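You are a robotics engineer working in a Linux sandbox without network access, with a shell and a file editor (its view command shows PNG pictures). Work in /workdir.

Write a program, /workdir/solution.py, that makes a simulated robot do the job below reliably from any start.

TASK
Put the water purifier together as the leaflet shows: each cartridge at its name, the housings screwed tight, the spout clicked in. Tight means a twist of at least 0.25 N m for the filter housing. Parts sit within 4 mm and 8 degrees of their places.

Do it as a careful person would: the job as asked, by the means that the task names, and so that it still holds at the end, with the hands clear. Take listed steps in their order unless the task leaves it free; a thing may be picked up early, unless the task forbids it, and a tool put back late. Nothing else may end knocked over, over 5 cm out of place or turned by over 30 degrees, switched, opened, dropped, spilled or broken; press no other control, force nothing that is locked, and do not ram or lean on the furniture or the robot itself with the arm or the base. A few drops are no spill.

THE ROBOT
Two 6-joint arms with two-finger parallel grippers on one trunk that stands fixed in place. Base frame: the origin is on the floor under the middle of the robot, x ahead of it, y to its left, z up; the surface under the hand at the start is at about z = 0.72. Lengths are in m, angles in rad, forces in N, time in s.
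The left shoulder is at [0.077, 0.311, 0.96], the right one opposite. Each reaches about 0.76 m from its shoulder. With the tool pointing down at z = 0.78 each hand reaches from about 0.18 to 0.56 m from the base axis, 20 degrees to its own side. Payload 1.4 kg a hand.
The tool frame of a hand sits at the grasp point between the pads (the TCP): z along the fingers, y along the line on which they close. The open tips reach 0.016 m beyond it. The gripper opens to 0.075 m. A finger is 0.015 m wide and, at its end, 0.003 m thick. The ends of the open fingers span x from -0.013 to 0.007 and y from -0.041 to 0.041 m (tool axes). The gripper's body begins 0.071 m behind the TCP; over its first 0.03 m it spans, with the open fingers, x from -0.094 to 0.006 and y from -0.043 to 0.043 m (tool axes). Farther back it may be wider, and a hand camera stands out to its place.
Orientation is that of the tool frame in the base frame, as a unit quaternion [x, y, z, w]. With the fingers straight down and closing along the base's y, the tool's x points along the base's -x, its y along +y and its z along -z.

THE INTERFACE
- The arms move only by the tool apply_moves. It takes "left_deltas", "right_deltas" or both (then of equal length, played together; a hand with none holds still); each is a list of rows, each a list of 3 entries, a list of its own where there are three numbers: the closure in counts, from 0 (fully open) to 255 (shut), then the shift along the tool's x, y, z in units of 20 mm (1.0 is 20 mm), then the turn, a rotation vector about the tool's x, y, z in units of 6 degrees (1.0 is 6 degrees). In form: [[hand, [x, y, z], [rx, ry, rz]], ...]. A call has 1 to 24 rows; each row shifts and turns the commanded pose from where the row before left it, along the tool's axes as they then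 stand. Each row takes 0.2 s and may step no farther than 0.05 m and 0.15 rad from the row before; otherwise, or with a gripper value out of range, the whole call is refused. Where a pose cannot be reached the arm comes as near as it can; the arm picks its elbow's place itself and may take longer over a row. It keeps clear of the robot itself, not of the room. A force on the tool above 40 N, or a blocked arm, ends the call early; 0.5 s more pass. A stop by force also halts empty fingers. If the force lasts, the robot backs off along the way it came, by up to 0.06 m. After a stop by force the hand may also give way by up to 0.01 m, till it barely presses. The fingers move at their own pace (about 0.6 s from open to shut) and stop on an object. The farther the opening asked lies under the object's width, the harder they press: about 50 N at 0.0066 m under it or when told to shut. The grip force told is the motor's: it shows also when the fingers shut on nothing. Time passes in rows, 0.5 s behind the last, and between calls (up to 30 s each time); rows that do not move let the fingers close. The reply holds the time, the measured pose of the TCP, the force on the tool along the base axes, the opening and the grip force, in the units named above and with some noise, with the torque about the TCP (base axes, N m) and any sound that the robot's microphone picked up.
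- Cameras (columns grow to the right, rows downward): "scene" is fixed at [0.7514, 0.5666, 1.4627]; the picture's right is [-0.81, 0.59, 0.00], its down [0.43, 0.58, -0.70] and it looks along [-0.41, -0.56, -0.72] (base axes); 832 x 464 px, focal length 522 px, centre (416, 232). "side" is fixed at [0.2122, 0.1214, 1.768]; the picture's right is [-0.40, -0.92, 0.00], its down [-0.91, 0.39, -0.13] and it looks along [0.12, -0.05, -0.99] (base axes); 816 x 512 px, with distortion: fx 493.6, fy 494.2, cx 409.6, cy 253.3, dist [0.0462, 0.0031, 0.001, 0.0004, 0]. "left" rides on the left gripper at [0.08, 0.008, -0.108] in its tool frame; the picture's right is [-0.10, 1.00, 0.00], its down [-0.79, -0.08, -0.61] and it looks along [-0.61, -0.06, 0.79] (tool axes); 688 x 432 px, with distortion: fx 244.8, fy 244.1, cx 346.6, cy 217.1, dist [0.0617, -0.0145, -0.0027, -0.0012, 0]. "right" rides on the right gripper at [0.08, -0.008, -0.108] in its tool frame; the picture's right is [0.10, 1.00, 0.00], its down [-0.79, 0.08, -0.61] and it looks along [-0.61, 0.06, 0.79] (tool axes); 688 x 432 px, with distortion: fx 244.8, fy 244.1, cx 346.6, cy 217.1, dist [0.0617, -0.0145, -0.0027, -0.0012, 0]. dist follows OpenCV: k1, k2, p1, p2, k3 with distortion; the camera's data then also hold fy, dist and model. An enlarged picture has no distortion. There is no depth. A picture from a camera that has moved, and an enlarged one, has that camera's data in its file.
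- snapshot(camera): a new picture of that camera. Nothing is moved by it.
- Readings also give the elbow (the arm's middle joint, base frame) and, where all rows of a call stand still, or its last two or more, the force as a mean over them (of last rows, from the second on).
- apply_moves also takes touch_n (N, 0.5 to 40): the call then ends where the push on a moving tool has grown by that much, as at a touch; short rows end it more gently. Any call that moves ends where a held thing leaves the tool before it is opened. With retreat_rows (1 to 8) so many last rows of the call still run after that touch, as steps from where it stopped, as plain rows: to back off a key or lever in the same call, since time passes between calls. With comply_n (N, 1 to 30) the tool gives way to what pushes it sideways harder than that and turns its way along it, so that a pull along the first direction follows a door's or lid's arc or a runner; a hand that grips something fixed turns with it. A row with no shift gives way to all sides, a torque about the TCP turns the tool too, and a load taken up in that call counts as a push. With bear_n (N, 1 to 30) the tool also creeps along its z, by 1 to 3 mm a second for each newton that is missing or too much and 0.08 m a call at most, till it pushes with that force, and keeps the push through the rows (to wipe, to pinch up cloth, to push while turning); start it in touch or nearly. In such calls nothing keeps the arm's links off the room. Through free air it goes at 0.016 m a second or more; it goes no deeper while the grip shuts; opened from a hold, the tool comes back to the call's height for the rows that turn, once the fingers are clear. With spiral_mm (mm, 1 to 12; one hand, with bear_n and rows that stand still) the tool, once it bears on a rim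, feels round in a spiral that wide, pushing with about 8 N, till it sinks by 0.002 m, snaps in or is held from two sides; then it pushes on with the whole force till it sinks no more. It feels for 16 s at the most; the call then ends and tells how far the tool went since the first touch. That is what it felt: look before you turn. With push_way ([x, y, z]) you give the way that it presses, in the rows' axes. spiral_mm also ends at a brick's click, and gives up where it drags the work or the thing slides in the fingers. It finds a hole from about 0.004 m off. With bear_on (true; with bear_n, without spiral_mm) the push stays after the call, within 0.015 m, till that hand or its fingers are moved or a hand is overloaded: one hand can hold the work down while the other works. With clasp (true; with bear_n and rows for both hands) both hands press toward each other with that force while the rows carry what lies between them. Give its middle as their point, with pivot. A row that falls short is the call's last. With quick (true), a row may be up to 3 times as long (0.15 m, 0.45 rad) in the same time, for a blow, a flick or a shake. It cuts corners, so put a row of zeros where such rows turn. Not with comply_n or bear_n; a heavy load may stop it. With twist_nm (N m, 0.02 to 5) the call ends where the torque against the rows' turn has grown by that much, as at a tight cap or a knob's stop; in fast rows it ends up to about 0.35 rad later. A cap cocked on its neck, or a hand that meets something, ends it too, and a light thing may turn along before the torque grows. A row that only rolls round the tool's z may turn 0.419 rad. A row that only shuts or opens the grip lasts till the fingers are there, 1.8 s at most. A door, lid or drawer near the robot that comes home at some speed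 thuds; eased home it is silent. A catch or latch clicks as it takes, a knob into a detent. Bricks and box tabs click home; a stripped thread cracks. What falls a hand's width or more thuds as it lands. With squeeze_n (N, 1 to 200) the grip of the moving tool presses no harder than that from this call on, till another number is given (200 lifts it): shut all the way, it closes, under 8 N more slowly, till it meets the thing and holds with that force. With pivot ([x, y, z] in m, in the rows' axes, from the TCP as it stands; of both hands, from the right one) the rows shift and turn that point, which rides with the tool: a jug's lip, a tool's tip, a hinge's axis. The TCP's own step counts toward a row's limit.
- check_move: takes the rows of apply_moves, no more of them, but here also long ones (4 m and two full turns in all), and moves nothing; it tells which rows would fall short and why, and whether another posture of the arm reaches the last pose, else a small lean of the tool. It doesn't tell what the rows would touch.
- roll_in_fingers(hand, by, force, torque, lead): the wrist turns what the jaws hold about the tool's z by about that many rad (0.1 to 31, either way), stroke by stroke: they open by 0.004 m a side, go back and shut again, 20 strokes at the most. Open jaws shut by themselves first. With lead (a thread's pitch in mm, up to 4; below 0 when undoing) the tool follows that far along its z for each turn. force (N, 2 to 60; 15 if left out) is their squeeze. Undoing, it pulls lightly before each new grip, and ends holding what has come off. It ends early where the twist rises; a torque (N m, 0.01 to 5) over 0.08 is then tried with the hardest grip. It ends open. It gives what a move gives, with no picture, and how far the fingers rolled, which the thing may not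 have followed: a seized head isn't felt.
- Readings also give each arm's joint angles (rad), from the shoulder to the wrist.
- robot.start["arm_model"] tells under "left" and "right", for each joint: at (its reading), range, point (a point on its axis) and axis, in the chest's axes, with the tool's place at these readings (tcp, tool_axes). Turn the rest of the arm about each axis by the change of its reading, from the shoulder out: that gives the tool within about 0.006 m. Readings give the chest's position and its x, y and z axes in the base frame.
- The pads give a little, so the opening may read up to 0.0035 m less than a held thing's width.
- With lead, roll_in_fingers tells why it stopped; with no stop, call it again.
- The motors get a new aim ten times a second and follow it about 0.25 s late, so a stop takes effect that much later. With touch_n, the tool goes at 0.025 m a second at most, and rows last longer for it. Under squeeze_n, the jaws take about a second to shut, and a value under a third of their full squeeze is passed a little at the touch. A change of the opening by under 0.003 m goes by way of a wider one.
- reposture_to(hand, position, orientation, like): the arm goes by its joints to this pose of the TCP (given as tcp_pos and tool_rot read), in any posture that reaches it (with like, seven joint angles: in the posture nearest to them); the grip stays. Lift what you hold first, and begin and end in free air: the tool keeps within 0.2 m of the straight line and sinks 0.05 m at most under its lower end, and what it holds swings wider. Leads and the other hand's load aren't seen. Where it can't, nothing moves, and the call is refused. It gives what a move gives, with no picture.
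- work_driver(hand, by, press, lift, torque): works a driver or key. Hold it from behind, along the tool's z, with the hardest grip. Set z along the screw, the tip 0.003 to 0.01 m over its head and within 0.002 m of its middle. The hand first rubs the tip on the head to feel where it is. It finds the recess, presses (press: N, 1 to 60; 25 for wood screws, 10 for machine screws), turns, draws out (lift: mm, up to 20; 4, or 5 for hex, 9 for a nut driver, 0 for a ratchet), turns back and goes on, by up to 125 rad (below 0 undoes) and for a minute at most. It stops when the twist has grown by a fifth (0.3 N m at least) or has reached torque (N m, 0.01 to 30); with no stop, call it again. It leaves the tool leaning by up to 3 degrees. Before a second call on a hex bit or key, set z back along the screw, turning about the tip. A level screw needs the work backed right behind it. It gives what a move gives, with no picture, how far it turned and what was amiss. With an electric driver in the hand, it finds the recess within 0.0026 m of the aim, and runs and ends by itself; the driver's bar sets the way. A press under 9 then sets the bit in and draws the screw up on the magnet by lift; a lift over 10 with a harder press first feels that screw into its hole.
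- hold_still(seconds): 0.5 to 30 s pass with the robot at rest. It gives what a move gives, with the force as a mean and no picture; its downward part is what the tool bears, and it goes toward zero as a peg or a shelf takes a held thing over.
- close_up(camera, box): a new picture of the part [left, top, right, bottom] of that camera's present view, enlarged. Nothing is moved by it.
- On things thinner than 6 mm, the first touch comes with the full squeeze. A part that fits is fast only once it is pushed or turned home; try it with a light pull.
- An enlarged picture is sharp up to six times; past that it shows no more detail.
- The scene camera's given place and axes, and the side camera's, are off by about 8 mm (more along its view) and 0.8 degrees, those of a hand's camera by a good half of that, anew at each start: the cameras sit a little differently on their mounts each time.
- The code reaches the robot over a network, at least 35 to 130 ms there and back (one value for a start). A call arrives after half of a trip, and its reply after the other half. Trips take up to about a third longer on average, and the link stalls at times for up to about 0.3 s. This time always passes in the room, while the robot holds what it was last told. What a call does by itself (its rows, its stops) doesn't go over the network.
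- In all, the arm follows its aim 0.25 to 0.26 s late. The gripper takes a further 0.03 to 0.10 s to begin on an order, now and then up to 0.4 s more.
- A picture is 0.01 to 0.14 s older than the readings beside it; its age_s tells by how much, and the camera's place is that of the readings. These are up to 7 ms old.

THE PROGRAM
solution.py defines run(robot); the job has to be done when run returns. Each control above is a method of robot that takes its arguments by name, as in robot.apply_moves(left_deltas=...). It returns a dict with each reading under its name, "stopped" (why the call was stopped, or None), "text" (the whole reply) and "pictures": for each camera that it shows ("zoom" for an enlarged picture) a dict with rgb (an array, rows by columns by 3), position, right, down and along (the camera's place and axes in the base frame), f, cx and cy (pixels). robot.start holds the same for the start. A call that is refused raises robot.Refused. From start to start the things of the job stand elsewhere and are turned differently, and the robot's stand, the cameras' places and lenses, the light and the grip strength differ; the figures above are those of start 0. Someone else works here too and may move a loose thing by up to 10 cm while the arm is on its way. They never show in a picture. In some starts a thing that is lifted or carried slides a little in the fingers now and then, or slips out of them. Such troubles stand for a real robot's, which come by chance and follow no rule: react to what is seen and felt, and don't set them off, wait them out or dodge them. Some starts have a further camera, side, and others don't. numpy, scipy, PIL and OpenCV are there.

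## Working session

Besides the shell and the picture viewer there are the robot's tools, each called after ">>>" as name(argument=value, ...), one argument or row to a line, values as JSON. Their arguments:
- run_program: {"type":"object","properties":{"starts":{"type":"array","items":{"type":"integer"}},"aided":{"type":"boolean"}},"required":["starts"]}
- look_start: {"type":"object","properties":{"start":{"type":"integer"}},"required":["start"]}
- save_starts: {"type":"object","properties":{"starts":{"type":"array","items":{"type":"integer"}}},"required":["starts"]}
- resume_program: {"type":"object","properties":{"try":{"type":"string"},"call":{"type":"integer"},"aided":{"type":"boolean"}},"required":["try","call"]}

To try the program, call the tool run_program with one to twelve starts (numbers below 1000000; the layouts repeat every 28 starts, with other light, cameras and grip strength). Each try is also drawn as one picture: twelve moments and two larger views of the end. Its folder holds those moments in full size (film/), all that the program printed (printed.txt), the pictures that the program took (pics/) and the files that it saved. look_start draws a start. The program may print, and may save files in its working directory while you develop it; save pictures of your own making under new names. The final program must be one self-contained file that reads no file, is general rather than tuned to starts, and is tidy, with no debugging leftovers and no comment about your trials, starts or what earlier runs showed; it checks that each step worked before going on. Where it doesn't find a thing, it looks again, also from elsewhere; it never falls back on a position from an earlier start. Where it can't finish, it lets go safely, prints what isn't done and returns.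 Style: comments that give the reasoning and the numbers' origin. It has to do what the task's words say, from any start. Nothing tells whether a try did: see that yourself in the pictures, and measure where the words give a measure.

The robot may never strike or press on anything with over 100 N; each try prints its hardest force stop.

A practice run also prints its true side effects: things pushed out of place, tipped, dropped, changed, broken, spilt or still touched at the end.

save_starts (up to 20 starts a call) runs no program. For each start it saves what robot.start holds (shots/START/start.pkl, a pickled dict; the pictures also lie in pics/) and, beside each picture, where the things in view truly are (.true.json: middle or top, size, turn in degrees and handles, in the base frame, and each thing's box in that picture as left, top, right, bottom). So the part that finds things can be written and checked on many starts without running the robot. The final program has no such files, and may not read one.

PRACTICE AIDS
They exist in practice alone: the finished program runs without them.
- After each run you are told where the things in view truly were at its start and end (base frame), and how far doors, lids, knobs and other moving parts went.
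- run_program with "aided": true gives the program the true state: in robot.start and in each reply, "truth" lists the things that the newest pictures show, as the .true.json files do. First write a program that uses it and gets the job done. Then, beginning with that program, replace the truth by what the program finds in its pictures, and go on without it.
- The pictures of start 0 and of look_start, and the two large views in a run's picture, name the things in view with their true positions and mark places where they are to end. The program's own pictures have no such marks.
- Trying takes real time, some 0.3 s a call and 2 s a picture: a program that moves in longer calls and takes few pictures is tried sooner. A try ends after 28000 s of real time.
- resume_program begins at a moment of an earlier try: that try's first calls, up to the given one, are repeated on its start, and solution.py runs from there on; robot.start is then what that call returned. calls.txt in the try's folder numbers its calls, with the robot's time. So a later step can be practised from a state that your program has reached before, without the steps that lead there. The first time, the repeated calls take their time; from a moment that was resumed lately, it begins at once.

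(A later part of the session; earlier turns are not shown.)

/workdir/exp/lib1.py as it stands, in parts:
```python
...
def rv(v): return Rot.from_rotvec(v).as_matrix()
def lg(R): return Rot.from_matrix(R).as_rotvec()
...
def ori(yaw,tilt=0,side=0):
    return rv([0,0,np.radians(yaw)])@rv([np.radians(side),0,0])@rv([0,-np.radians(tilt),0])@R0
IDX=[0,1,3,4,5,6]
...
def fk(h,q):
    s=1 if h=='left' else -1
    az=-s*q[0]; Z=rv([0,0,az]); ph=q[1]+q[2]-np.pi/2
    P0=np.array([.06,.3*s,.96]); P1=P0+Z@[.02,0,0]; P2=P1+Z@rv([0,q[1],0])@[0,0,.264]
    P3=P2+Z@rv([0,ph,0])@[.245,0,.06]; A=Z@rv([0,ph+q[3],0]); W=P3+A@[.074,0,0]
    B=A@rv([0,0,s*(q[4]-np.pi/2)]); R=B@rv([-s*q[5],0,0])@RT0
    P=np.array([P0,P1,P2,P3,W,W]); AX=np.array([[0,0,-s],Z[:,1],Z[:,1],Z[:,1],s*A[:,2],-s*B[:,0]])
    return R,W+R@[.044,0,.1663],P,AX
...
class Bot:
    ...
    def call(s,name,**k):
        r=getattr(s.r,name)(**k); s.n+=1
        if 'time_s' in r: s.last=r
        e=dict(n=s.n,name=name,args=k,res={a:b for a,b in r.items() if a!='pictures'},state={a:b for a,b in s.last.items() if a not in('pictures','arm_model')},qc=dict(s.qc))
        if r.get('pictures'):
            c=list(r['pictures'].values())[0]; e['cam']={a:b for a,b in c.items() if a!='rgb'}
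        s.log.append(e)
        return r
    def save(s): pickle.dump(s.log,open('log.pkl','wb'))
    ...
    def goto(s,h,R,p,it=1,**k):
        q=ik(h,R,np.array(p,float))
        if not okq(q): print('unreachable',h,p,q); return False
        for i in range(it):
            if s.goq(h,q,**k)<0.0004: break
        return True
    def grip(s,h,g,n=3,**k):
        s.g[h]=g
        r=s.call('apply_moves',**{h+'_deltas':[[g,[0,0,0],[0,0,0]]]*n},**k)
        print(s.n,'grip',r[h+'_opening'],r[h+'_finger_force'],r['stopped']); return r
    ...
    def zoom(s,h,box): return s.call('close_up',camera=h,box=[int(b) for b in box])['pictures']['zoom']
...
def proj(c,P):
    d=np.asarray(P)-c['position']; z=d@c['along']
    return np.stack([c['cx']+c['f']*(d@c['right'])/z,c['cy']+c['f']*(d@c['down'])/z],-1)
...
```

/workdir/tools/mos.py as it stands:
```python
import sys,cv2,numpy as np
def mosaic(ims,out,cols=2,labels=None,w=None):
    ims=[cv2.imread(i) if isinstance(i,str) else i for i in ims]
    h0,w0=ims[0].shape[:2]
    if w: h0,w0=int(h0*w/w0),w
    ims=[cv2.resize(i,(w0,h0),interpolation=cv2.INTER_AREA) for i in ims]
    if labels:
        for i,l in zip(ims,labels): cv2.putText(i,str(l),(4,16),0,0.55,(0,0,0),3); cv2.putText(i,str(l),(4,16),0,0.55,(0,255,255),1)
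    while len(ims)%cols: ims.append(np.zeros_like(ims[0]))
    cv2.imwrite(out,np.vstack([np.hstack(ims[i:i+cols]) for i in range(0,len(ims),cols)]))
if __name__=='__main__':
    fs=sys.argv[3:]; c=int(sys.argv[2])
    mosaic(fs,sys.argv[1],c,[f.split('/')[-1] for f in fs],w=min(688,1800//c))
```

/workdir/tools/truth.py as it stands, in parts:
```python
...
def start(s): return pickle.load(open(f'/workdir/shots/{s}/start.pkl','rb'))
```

```bash
cd /workdir/tools; export OMP_NUM_THREADS=1; cat > g4.py <<'E'
import pickle,sys,numpy as np
sys.path.insert(0,'../exp'); from lib1 import *
from scipy.optimize import least_squares
np.set_printoptions(precision=2)
D={**pickle.load(open('../view/E1.pkl','rb')),**pickle.load(open('../view/E2.pkl','rb'))}
def grav(h,q):
    R,p,P,A=fk(h,q)
    ms=[((P[1]+P[2])/2,1.2,1),((P[2]+P[3])/2,1.0,2),((P[3]+P[4])/2,.45,3),(P[4],.4,4),(p-R@[.04,0,.11],.6,5)]
    return np.array([sum(m*np.cross(c-P[j],[0,0,-9.81])@A[j] for c,m,k in ms if k>=j) for j in range(6)])
def Rq(h,d):
    q=d['q']; R,p=fk(h,q)[:2]; return R,p
for run in ['005_start7','005_start35','005_start63','006_start0']:
  L=pickle.load(open(f'../runs/{run}/log.pkl','rb'))
  dirs={}; 
  for h in('left','right'):
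    qp=np.array(L[0]['res'][h+'_joint angles'])[IDX]; s=np.zeros(6)
    for l in L[1:]:
        q=np.array(l['state'][h+'_joint angles'])[IDX]; s=np.clip(s+(q-qp)/.004,-1,1); qp=q; dirs[h,l['state']['time_s']]=s
  S=[d for d in D[run] if d['n']>(200 if '005' in run else 120)]
  if '006' in run: S=[d for d in S if d['h']=='right' and d['n']>170]
  for d in S:
    d['g']=grav(d['h'],d['q']); d['s']=dirs[d['h'],d['state']['time_s']]
    R,p=fk(d['h'],d['q'])[:2]; sg=1 if d['h']=='left' else -1
    d['M']=R.T@d['Rc']; d['m']=R.T@(d['pc']-p)
  for use in ('off','off+sag','off+sag+play','all'):
    def res(x,pr=True):
        out=[]
        for d in S:
            y=x[4:][:30] if d['h']=='left' else x[34:]
            q=d['q']+y[:6]+('sag' in use or use=='all')*y[12:18]*d['g']+('play' in use or use=='all')*y[18:24]*d['s']
            R,p=fk(d['h'],q)[:2]
            if use=='all': o=np.array([.06,.3 if d['h']=='left' else -.3,.9]); B=rv(y[24:27]); R=B@R; p=o+B@(p-o)+y[27:30]
            Rc=R@rv(y[6:9])@d['M']; pc=p+R@(d['m']+y[9:12])
            Rb=rv([0,0,d['yaw']+x[2]]); o=d['o']+[x[0],x[1],x[3]]
            out.append(np.r_[lg(Rc@d['R']@Rb.T)/.002,(pc+Rc@(d['t']+d['R']@[0,0,.04])-o-[0,0,.04])/.0005])
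        out=np.array(out)
        if not pr: return out*np.r_[[.002*57.3]*3,[.5]*3]
        sg=np.r_[[.05]*6,[.007]*3,[.004]*3,[.01]*6,[.005]*6,[.01]*3,[.005]*3]
        return np.r_[out.ravel(),x[:4]/[.0005,.0005,.005,.002],x[4:34]/sg,x[34:]/sg]
    x=least_squares(res,np.zeros(64),loss='soft_l1',max_nfev=6,x_scale=.003).x; r=res(x,False)
    print(run,use,'rms',np.sqrt((r**2).mean(0)),'base',x[:4]*1e3)
    if use in('off+sag+play','all'):
        for y in(x[4:34],x[34:]): print('   off',y[:6]*1e3,'cam',y[6:12]*1e3,'sag',y[12:18]*1e3,'play',y[18:24]*1e3,y[24:]*1e3 if use=='all' else '')
E
time python3 g4.py
```

```text
005_start7 off rms [0.26 0.38 0.24 1.62 1.36 1.34] base [1.46 2.57 6.09 6.21]
005_start7 off+sag rms [0.24 0.34 0.41 1.36 1.26 1.67] base [ 0.36 -0.07 11.45  6.57]
005_start7 off+sag+play rms [0.3  0.56 0.39 1.89 1.29 1.82] base [ 1.07 -1.26  9.63  5.35]
   off [  2.56  -0.29  -0.73  -2.02  -8.37 -11.97] cam [ 4.11 -3.22 11.22  2.12  4.54 -2.94] sag [-0.    0.76 -1.49  1.58 -0.49 -0.02] play [ 3.16 -1.57 -0.67 -2.07  4.6  -1.06] 
   off [ 0.48 -2.17 -0.41 -3.73 -3.09  0.03] cam [-5.44 -4.7  -0.25  3.21  1.9   0.72] sag [ 0.   -0.52 -2.08  0.63  0.09  0.01] play [-0.08 -0.58 -0.43 -1.76  1.39 -1.28] 
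005_start7 all rms [0.47 0.69 1.2  2.09 3.08 2.05] base [ 1.84 -1.21  3.97  3.07]
   off [ 2.37 -0.13 -0.5  -0.95 -3.33 -3.17] cam [ 0.92 -0.55  2.99  1.66  1.43 -0.55] sag [-0.    0.55 -1.81  0.37 -0.12 -0.01] play [ 2.56 -0.82 -0.35 -0.98  2.24 -0.49] [-1.39  0.99 -2.36  0.43  0.85 -0.67]
   off [-0.07 -0.6  -0.87 -1.82 -2.01  1.44] cam [-3.03 -1.1   0.91  1.84  4.04  1.5 ] sag [-0.   -0.17 -4.09  0.07  0.03  0.  ] play [-0.1  -0.53  0.21 -0.51  0.77 -1.28] [ 1.82  0.53 -0.07 -3.09  1.01 -2.52]
005_start35 off rms [0.39 0.85 1.57 2.73 2.01 3.73] base [ 1.59 -1.6  11.83  2.86]
005_start35 off+sag rms [0.34 0.67 0.86 2.94 1.72 2.46] base [ 1.55 -4.41 21.94  3.99]
005_start35 off+sag+play rms [0.25 0.72 0.88 3.21 1.67 1.81] base [ 1.17 -5.04 21.5   3.15]
   off [  6.41   0.44  -0.91  -3.22  -6.07 -13.85] cam [ 2.15  0.03 13.66 -2.51 -0.17 -1.4 ] sag [ 0.    0.97 -2.64  1.54 -0.32 -0.03] play [ 3.7  -1.22 -0.63 -1.91  6.44 -1.62] 
   off [-6.79 -1.48 -0.69 -1.95 -1.99  9.92] cam [ 4.53  1.52 10.85 16.27 -9.55 -6.92] sag [ 0.   -0.11 -3.13  1.46  0.19  0.  ] play [-0.73 -0.35 -1.74 -3.29 -0.33 -2.1 ] 
005_start35 all rms [0.32 0.85 1.69 2.88 2.11 2.13] base [ 1.9  -1.12  9.32  1.78]
   off [ 3.68 -0.1  -0.58 -1.61 -3.73 -6.03] cam [ 1.51 -0.57  6.14 -1.25 -1.36 -0.55] sag [ 0.    0.45 -2.03  0.62 -0.13 -0.01] play [ 2.03  0.01 -0.56 -1.06  4.34 -0.8 ] [-1.05  0.83 -3.66  0.95  2.41 -1.92]
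   off [-3.8  -0.71 -0.37 -0.86 -0.65  5.05] cam [ 2.25  2.12  5.56 10.14 -5.02 -2.93] sag [ 0.   -1.23 -1.73  0.48  0.12 -0.  ] play [-1.95  0.11 -0.83 -1.69 -1.23 -1.14] [ 0.92 -0.13 -3.78 -4.1  -0.8  -0.  ]
005_start63 off rms [0.24 0.38 0.51 1.58 1.29 1.94] base [-0.33  0.05 11.94  6.29]
005_start63 off+sag rms [0.23 0.37 0.88 1.61 1.21 2.11] base [-1.12 -0.07 14.21  6.51]
005_start63 off+sag+play rms [0.25 0.51 0.64 1.57 1.07 1.62] base [-0.42 -0.16 11.63  5.7 ]
   off [ -2.95   0.67  -0.79  -2.44 -12.08 -20.53] cam [ 6.85  3.48 19.11  1.82  6.05 -4.81] sag [ 0.    1.09 -1.02  3.26 -0.56 -0.02] play [ 4.73 -2.01 -1.08 -2.27  5.28 -5.3 ] 
   off [ 2.57 -4.76 -0.24 -6.14 -2.87  0.6 ] cam [-1.94 -7.13  0.92  5.82 -3.16 -4.57] sag [ 0.   -0.56 -0.89  2.33  0.16  0.03] play [-0.65  0.3   1.35 -0.51 -0.03 -1.33] 
005_start63 all rms [0.3  0.64 0.28 1.78 1.34 1.58] base [ 0.3  -0.53  7.52  2.61]
   off [ 4.92  0.03 -0.55 -1.37 -5.41 -8.32] cam [ 2.88  1.07  7.91  2.97  2.57 -1.55] sag [ 0.    0.96 -1.46  0.98 -0.11 -0.02] play [ 3.27 -1.42 -0.43 -1.68  4.5  -1.12] [-1.14  1.8  -4.88  2.62  3.38 -1.21]
   off [-0.04 -1.07 -0.83 -2.41 -0.83  1.44] cam [-0.34 -2.53  1.73  4.09 -2.76 -1.66] sag [ 0.   -0.22 -3.74  1.04  0.01  0.  ] play [-0.59 -0.52  1.16 -0.78  0.88 -1.08] [ 1.58 -0.48 -0.04 -4.57 -1.65 -1.67]
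006_start0 off rms [ 1.24  0.79  0.4   4.14 10.41  2.92] base [-6.75  5.6   9.15 -4.41]
006_start0 off+sag rms [0.68 0.39 0.41 4.29 4.07 6.8 ] base [-16.21  -2.     8.47  -7.2 ]
006_start0 off+sag+play rms [0.58 0.73 1.8  7.78 4.18 1.43] base [-9.96 -0.04  3.94 -7.52]
   off [-0. -0. -0. -0. -0. -0.] cam [ 0. -0.  0. -0. -0.  0.] sag [-0.  0.  0.  0.  0. -0.] play [-0. -0.  0.  0. -0.  0.] 
   off [-7.9   1.7   2.49  4.86  2.02  5.45] cam [-0.83  1.68  6.04 -1.14 -4.98 -6.73] sag [ 0.    1.86 11.64 -0.18 -0.28 -0.  ] play [-1.46 -3.56  3.12  1.99  0.64 -1.27] 
006_start0 all rms [0.62 0.92 1.99 4.2  7.07 4.24] base [-5.39  0.83  2.51 -4.88]
   off [-0. -0.  0.  0. -0. -0.] cam [-0. -0. -0.  0.  0. -0.] sag [ 0.  0.  0.  0. -0. -0.] play [-0. -0. -0. -0. -0. -0.] [ 0.  0. -0.  0.  0.  0.]
   off [-5.02  1.3   2.07  3.43  1.28  3.35] cam [-0.25  1.03  3.9  -1.47 -4.43 -4.26] sag [-0.    3.49  9.43 -0.14 -0.19 -0.  ] play [-1.43 -2.77  2.62  0.72  0.75 -0.98] [-0.85 -0.96 -4.99  7.08 -2.33  5.17]
real	1m13.930s
user	1m13.352s
sys	0m0.202s
```

```bash
cd /workdir/tools; export OMP_NUM_THREADS=1; python3 - <<'E'
s=open('g4.py').read()
s=s.replace("x=least_squares(res,np.zeros(64),loss='soft_l1',max_nfev=6,x_scale=.003).x;","x=gn(res);")
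s=s.replace("def Rq(h,d):","""def gn(res):
    x=np.zeros(64)
    for it in range(2):
        r=res(x); J=np.stack([(res(x+e)-r)/1e-6 for e in np.eye(64)*1e-6],1); w=np.ones(len(r))
        for k in range(8):
            d=-np.linalg.lstsq(J*w[:,None],r*w,rcond=None)[0]; w=1/np.sqrt(1+((r+J@d)/2)**2); w[-64:]=1
        x=x+d
    return x
def Rq(h,d):""")
open('g4.py','w').write(s)
E
time python3 g4.py
```

```text
005_start7 off rms [0.2  0.28 0.2  1.05 0.85 1.14] base [ 1.43  0.4  -3.36 -1.62]
005_start7 off+sag rms [0.2  0.25 0.2  0.84 0.92 0.91] base [ 1.25  0.02 -6.29 -1.06]
005_start7 off+sag+play rms [0.18 0.24 0.18 0.79 0.93 0.76] base [ 1.13  0.13 -4.86 -0.62]
   off [ -8.79   0.01 -28.69 -11.59 -18.01 -56.95] cam [ 4.57 -2.39  0.48  2.48  2.16 -0.42] sag [-0.    1.05  6.07  6.19 -4.98 -1.25] play [ 2.73 -1.4  -0.29 -2.    0.76  1.89] 
   off [ -1.18 -19.24  32.2  -46.02  -6.11  11.28] cam [-2.87 -5.55 -1.4   1.95  4.19 -3.1 ] sag [ 0.    1.45 -0.42 -1.26  7.67  1.03] play [-0.31 -1.17 -0.64 -1.11  0.67 -3.01] 
005_start7 all rms [0.16 0.18 0.09 0.64 0.79 0.47] base [ 0.06  0.02 -1.05 -0.55]
   off [-11.91  20.53  19.18 -22.03 -33.95 -55.97] cam [ 5.82 -2.58  0.28  3.42  2.39 -0.44] sag [ 0.   -0.35 -3.79  1.88  0.35 -0.17] play [ 0.36 -1.25  0.04 -1.85 -0.98 -0.43] [14.88 -9.2   0.47 -2.8   0.47  4.03]
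   off [  0.33  -9.64  14.68 -39.18  -8.72   9.31] cam [-4.02 -4.47 -1.35  1.25  4.08 -2.64] sag [-0.    0.82  0.12  2.4   4.07  0.74] play [-0.64 -0.93 -0.72 -1.47  1.3  -3.04] [-4.94 -0.81  0.01 -3.08 -2.61 -0.63]
005_start35 off rms [0.18 0.33 0.19 1.42 0.84 1.52] base [ 1.76 -0.28  8.76 -1.16]
005_start35 off+sag rms [0.19 0.25 0.19 1.15 0.94 1.4 ] base [ 1.49 -0.47  5.66  0.43]
005_start35 off+sag+play rms [0.18 0.25 0.15 1.31 0.83 1.26] base [ 1.55 -0.43  7.19  1.22]
   off [ -7.    -0.78 -33.79  -7.43 -18.69 -69.29] cam [-0.44  2.68  2.29 -1.55 -2.44 -2.67] sag [-0.    1.24  5.86  9.54  1.56 -1.26] play [ 2.16 -0.57 -0.14 -1.22 -0.56  0.86] 
   off [ -2.67 -16.47  38.23 -39.95  -4.68  20.15] cam [  9.02   2.36   2.08  12.53  -5.38 -13.65] sag [ 0.    1.35 -3.26  5.49  8.85  0.97] play [-0.6  -1.22 -0.49 -0.98  0.01 -2.74] 
005_start35 all rms [0.16 0.2  0.1  1.21 0.71 0.51] base [ 0.08 -0.06  3.75 -0.42]
   off [ -2.89  22.05  -6.78 -15.96 -33.48 -67.71] cam [ 0.21  2.43  2.16 -1.55 -2.42 -2.43] sag [-0.   -0.33 -0.42  3.31 -3.99  0.08] play [ 0.99 -0.49  0.16 -1.35 -0.49  0.27] [15.37 -7.43  0.11 -0.92  4.83  2.82]
   off [-12.2    0.04  13.87 -40.43  -7.87  13.84] cam [  7.91   3.91   2.17  11.74  -5.67 -13.54] sag [-0.    0.41 -0.71  5.13  4.1   0.51] play [-1.33 -1.02 -0.45 -1.31  0.88 -3.05] [-5.45 -0.58 -0.49 -6.82  1.47 -0.22]
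005_start63 off rms [0.18 0.25 0.21 1.24 0.83 1.3 ] base [ 1.35  0.41 -5.91 -0.97]
005_start63 off+sag rms [0.18 0.2  0.2  0.81 0.88 1.05] base [ 1.33 -0.04 -8.31  0.16]
005_start63 off+sag+play rms [0.17 0.21 0.18 0.88 0.84 1.02] base [ 1.35  0.01 -8.08  0.52]
   off [ -8.68   4.97 -39.13 -10.09 -19.68 -53.12] cam [ 6.43  8.27  0.63  2.81  1.94 -1.21] sag [ 0.    0.97  6.88  7.58 -4.36 -1.24] play [ 0.89 -1.35  0.1  -1.29 -1.02  0.01] 
   off [ -1.13 -18.57  45.53 -40.17  -3.7   15.73] cam [ 2.7  -4.44  0.81  4.95 -1.36 -6.34] sag [ 0.    1.17 -4.49  4.96  6.66  0.94] play [ 0.13 -0.76  0.15 -0.16  0.62 -1.9 ] 
005_start63 all rms [0.15 0.14 0.11 0.72 0.74 0.53] base [ 0.07  0.03 -1.5  -0.1 ]
   off [-13.42  18.5    8.03 -13.78 -35.93 -50.97] cam [ 7.51  6.46  0.33  3.26  2.3  -2.17] sag [ 0.   -0.28 -3.82  3.21 -3.15  0.23] play [-1.01 -1.38 -0.07 -1.85 -0.87 -1.54] [18.86 -6.78  0.53 -3.86  0.4   0.74]
   off [  1.1   -3.39  20.44 -37.87  -7.88  11.85] cam [ 1.41 -3.6   0.91  4.38 -1.79 -6.51] sag [-0.    0.45 -2.2   6.33  1.38  0.62] play [-0.25 -0.29  0.74 -0.05  1.54 -2.05] [-5.51 -1.78  0.04 -3.16 -3.01 -0.13]
006_start0 off rms [0.37 0.41 0.26 5.06 5.85 1.51] base [ -0.93  -0.28 -13.22   0.51]
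006_start0 off+sag rms [0.42 0.42 0.24 3.84 6.39 1.21] base [ -0.76  -0.16 -12.51  -1.47]
006_start0 off+sag+play rms [0.4  0.18 0.21 4.15 6.04 0.77] base [-0.71 -0.24 -9.35  0.67]
   off [-0.  0.  0.  0. -0. -0.] cam [ 0.  0.  0. -0. -0.  0.] sag [-0.  0. -0.  0.  0. -0.] play [ 0. -0.  0. -0.  0.  0.] 
   off [-36.03  42.44 -99.78  98.88   8.48  26.61] cam [-2.01  7.46  2.02 -3.71 -3.32  4.62] sag [-0.   -0.88  9.27 11.67 -6.29  0.03] play [-2.01  1.47  5.26 -6.3   2.49 -3.2 ] 
006_start0 all rms [0.3  0.13 0.26 0.86 0.77 0.48] base [-0.17 -0.   -3.98 -0.27]
   off [-0.  0.  0. -0. -0. -0.] cam [ 0.  0.  0.  0.  0. -0.] sag [ 0. -0. -0. -0.  0.  0.] play [ 0. -0. -0. -0.  0. -0.] [-0.  0.  0.  0.  0. -0.]
   off [-12.18   5.05 -42.42  69.31   1.86  44.22] cam [-4.17  5.5   1.39 -2.03 -1.34  5.07] sag [ 0.    1.33 10.21  6.43 -4.44  0.02] play [-1.86 -0.94  3.47 -5.89 -3.13 -3.63] [  2.52 -13.79  -0.45  16.94   0.18   1.7 ]
real	0m31.973s
user	0m30.895s
sys	0m0.224s
```

```bash
cd /workdir; cat > exp/e3.py <<'E'
def run(robot):
    b=Bot(robot)
    d=np.array([.007,.024,.02,.016,.012,.016])
    def go(h,R,p,it=1,**k):
        for i in range(it):
            b.dp[h]=d.copy(); b.dm[h]=-d
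            b.goto(h,R,p,still=2,**k)
    def fz(cam,P,w):
        c=robot.start['pictures'][cam]; u=proj(c,P); hh=w*.6
        b.zoom(cam,[u[0]-w/2,max(0,u[1]-hh/2),u[0]+w/2,u[1]+hh/2])
    go('left',ori(0),[.28,.42,.98])
    h='right'; R=ori(36)
    go(h,R,[.33,-.13,.92])
    for g in (0,64,128,191,255):
        b.grip(h,g,6); b.zoom(h,[170,130,510,344]); b.zoom(h,[0,0,688,432])
    b.grip(h,0,4)
    fz('scene',np.array([.33,-.13,1.0]),230)
    go(h,ori(126),[.36,-.13,.92]); fz('scene',np.array([.33,-.13,1.0]),230)
    go(h,ori(20,45),[.4,-.15,.95]); fz('scene',np.array([.33,-.15,1.0]),230)
    n=np.array([.414,-.045,.769])-[-.0038,.0045,-.0014]
    R=ori(90)
    go(h,R,n+[0,0,.08]); go(h,R,n+[0,0,.03],2); go(h,R,n,3)
    b.zoom(h,[170,80,510,294]); fz('scene',n,120)
    b.grip(h,255,8); b.zoom(h,[170,80,510,294])
    print(b.call('hold_still',seconds=1)['text'])
    go(h,R,n+[0,0,.05]); fz('scene',n,160)
    print(b.call('hold_still',seconds=1)['text'])
    R=ori(55); n=n+[-.06,-.06,0]
    go(h,R,n+[0,0,.05],2); b.zoom(h,[170,80,510,294]); fz('scene',n,160)
    print(b.call('hold_still',seconds=1)['text'])
    go(h,R,n+[0,0,.01],v=.01);go(h,R,n+[0,0,-.003],v=.01)
    b.grip(h,0,5); go(h,R,n+[0,0,.1])
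    b.save()
E
cat exp/lib1.py exp/e3.py > solution.py
```

```text
(no output)
```

>>> run_program(
  starts=[7],
  aided=true,
)

```text
start 7: the program ran to its end; ended at 54 s after 46 calls; force stops 0; side effects: none; picture: runs/007_start7/film.png
truly, at the start (base frame, m): purifier base middle [0.405, -0.059, 0.745], turned -93.0 degrees; seal ring middle [0.287, 0.155, 0.738], turned -90.0 degrees; sediment cartridge middle [0.344, 0.377, 0.77], turned -95.0 degrees; end plug middle [0.251, -0.056, 0.733], turned -115.0 degrees; seal ring middle [0.375, 0.156, 0.738], turned -90.0 degrees; carbon cartridge middle [0.502, 0.309, 0.778], turned 40.0 degrees; end plug middle [0.208, 0.014, 0.732], turned 129.0 degrees; seal ring middle [0.465, 0.156, 0.738], turned -90.0 degrees; mineral cartridge middle [0.221, 0.074, 0.738], turned 82.0 degrees; end plug middle [0.383, 0.254, 0.741], turned 70.0 degrees; filter housing middle [0.269, -0.331, 0.794], turned -134.0 degrees; filter housing middle [0.392, -0.302, 0.794], turned 141.0 degrees; filter housing middle [0.5, -0.372, 0.794], turned 89.0 degrees; purifier spout middle [0.297, -0.447, 0.834], turned -84.0 degrees; cartridge board middle [0.375, 0.22, 0.731], turned -90.0 degrees; housing board middle [0.389, -0.387, 0.736], turned -84.0 degrees
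truly, at the end (base frame, m): purifier base middle [0.344, -0.108, 0.745], turned -126.0 degrees; seal ring middle [0.287, 0.155, 0.738], turned -90.0 degrees; sediment cartridge middle [0.344, 0.377, 0.77], turned -95.0 degrees; end plug middle [0.251, -0.056, 0.733], turned -115.0 degrees; seal ring middle [0.375, 0.156, 0.738], turned -90.0 degrees; carbon cartridge middle [0.502, 0.309, 0.778], turned 40.0 degrees; end plug middle [0.208, 0.014, 0.732], turned 129.0 degrees; seal ring middle [0.465, 0.156, 0.738], turned -90.0 degrees; mineral cartridge middle [0.221, 0.074, 0.738], turned 82.0 degrees; end plug middle [0.383, 0.254, 0.741], turned 70.0 degrees; filter housing middle [0.269, -0.331, 0.794], turned -134.0 degrees; filter housing middle [0.392, -0.302, 0.794], turned 141.0 degrees; filter housing middle [0.5, -0.372, 0.794], turned 89.0 degrees; purifier spout middle [0.297, -0.447, 0.834], turned -84.0 degrees; side rail middle [0.39, 0.511, 0.742], turned 0.0 degrees; side rail middle [0.39, 0.565, 0.742], turned 0.0 degrees
, 0.3162, 1.2228]
right_tcp_pos: [0.4111, -0.0557, 0.7817]
right_tool_rot: [0.707, -0.706, -0.007, 0.025]
right_wrist_force: [-0.8, 0.1, -14.1]
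right_mean force: [-0.47, 0.06, -13.96]
right_torque: [0.08, -0.19, -0.06]
right_opening: 0.0462
right_finger_force: 55.9
right_joint angles: [0.684, 0.939, 0.0, 1.262, 0.993, 1.56, -0.888]
right_elbow: [0.2383, -0.1524, 1.1173]
chest position: [0.0001, 0.0001, 0.9602]
chest axes: [[1.0, 0.0, -0.0001], [0.0, 1.0, 0.0], [0.0001, 0.0, 1.0]]
38 right e [ -72.1221 -330.8814  420.8624 -140.5147   10.6104  539.7178] left [  0.7917 -61.8063 -25.379   54.4179   8.7414  -1.314 ] lag [ -6.2083 -85.8063  -5.379   38.4179  20.7414  14.686 ] mm [ -5.4092  -2.2868 -27.4151] F [4.7, 2.9, -12.0]
39 right e [  0.7917 -61.8063 -25.379   54.4179   8.7414  -1.314 ] left [ -3.1397 -61.1382 -23.0671  53.2972   9.1592   5.5725] lag [  3.8603 -85.1382 -43.0671  69.2972  21.1592 -10.4275] mm [ -5.3644  -0.8464 -26.7731] F [-0.1, 0.7, -13.8]
time_s: 46.8
left_tcp_pos: [0.2768, 0.4206, 0.9789]
left_tool_rot: [-0.001, 1.0, 0.001, -0.001]
left_wrist_force: [2.2, 1.4, 0.9]
left_mean force: [2.27, 0.94, 0.25]
left_torque: [0.09, -0.04, 0.02]
left_opening: 0.0749
left_finger_force: 0.1
left_joint angles: [-0.431, 0.058, 0.0, 1.77, 1.314, 1.573, -0.431]
left_elbow: [0.0912, 0.3162, 1.2228]
right_tcp_pos: [0.3528, -0.11, 0.7939]
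right_tool_rot: [-0.465, 0.885, 0.003, -0.015]
right_wrist_force: [0.4, 0.2, -14.2]
right_mean force: [-0.12, 0.1, -13.86]
right_torque: [0.07, -0.13, -0.07]
right_opening: 0.0462
right_finger_force: 56.6
right_joint angles: [0.614, 0.668, 0.0, 1.705, 0.799, 1.562, -0.354]
right_elbow: [0.2095, -0.1937, 1.1676]
chest position: [0.0001, 0.0001, 0.9602]
chest axes: [[1.0, 0.0, -0.0001], [0.0, 1.0, 0.0], [0.0001, 0.0, 1.0]]
43 right e [ -3.1814  18.001   26.425  -73.6998   9.157    5.5949] left [  0.1777 -23.0212 -12.1077  41.7206   6.9883  -8.3375] lag [-6.8223  0.9788  7.8923 25.7206 18.9883  7.6625] mm [ -0.0548   1.7263 -11.4639] F [2.0, 1.4, 0.8]
44 right e [ 0.1777  5.8911 -1.497   2.1977  6.9883 -8.3375] left [ 0.653   3.6283  1.1145  1.664   8.8115 -4.3232] lag [ -4.947   27.6283 -18.8855  17.664   20.8115 -20.3232] mm [0.3843 1.9956 1.1992] F [-4.4, -3.0, 1.6]
45 grip 0.0749 0.1 None
46 right e [   1.4226 -182.2556 -152.4181  333.2284    3.3864    4.7116] left [-1.3128 -3.8384  4.7155  2.9753  1.7288 -6.3882] lag [  5.6872 -27.8384 -15.2845  18.9753  13.7288   9.6118] mm [ 0.8797  1.8604 -0.4893] F [-0.5, -1.0, -3.0]
```

```bash
cd /workdir; R=$(ls -d runs/*|tail -1); grep -E "grip|right_mean|right_opening|sound|STOP|right_tcp" $R/printed.txt; python3 tools/mos.py view/a.png 3 $(ls $R/pics/*zoom.png | sed -n '1p;5p;9p;11,18p')
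```

```text
3 grip 0.075 0.1 None
6 grip 0.0562 0.0 None
9 grip 0.037 0.1 None
12 grip 0.0189 0.1 None
15 grip 0.0001 44.1 None
18 grip 0.0747 0.0 None
32 grip 0.0464 57.4 None
right_tcp_pos: [0.4157, -0.0482, 0.7699]
right_mean force: [-1.21, -2.75, -0.08]
right_opening: 0.0464
right_tcp_pos: [0.4111, -0.0557, 0.7817]
right_mean force: [-0.47, 0.06, -13.96]
right_opening: 0.0462
right_tcp_pos: [0.3528, -0.11, 0.7939]
right_mean force: [-0.12, 0.1, -13.86]
right_opening: 0.0462
45 grip 0.0749 0.1 None
```

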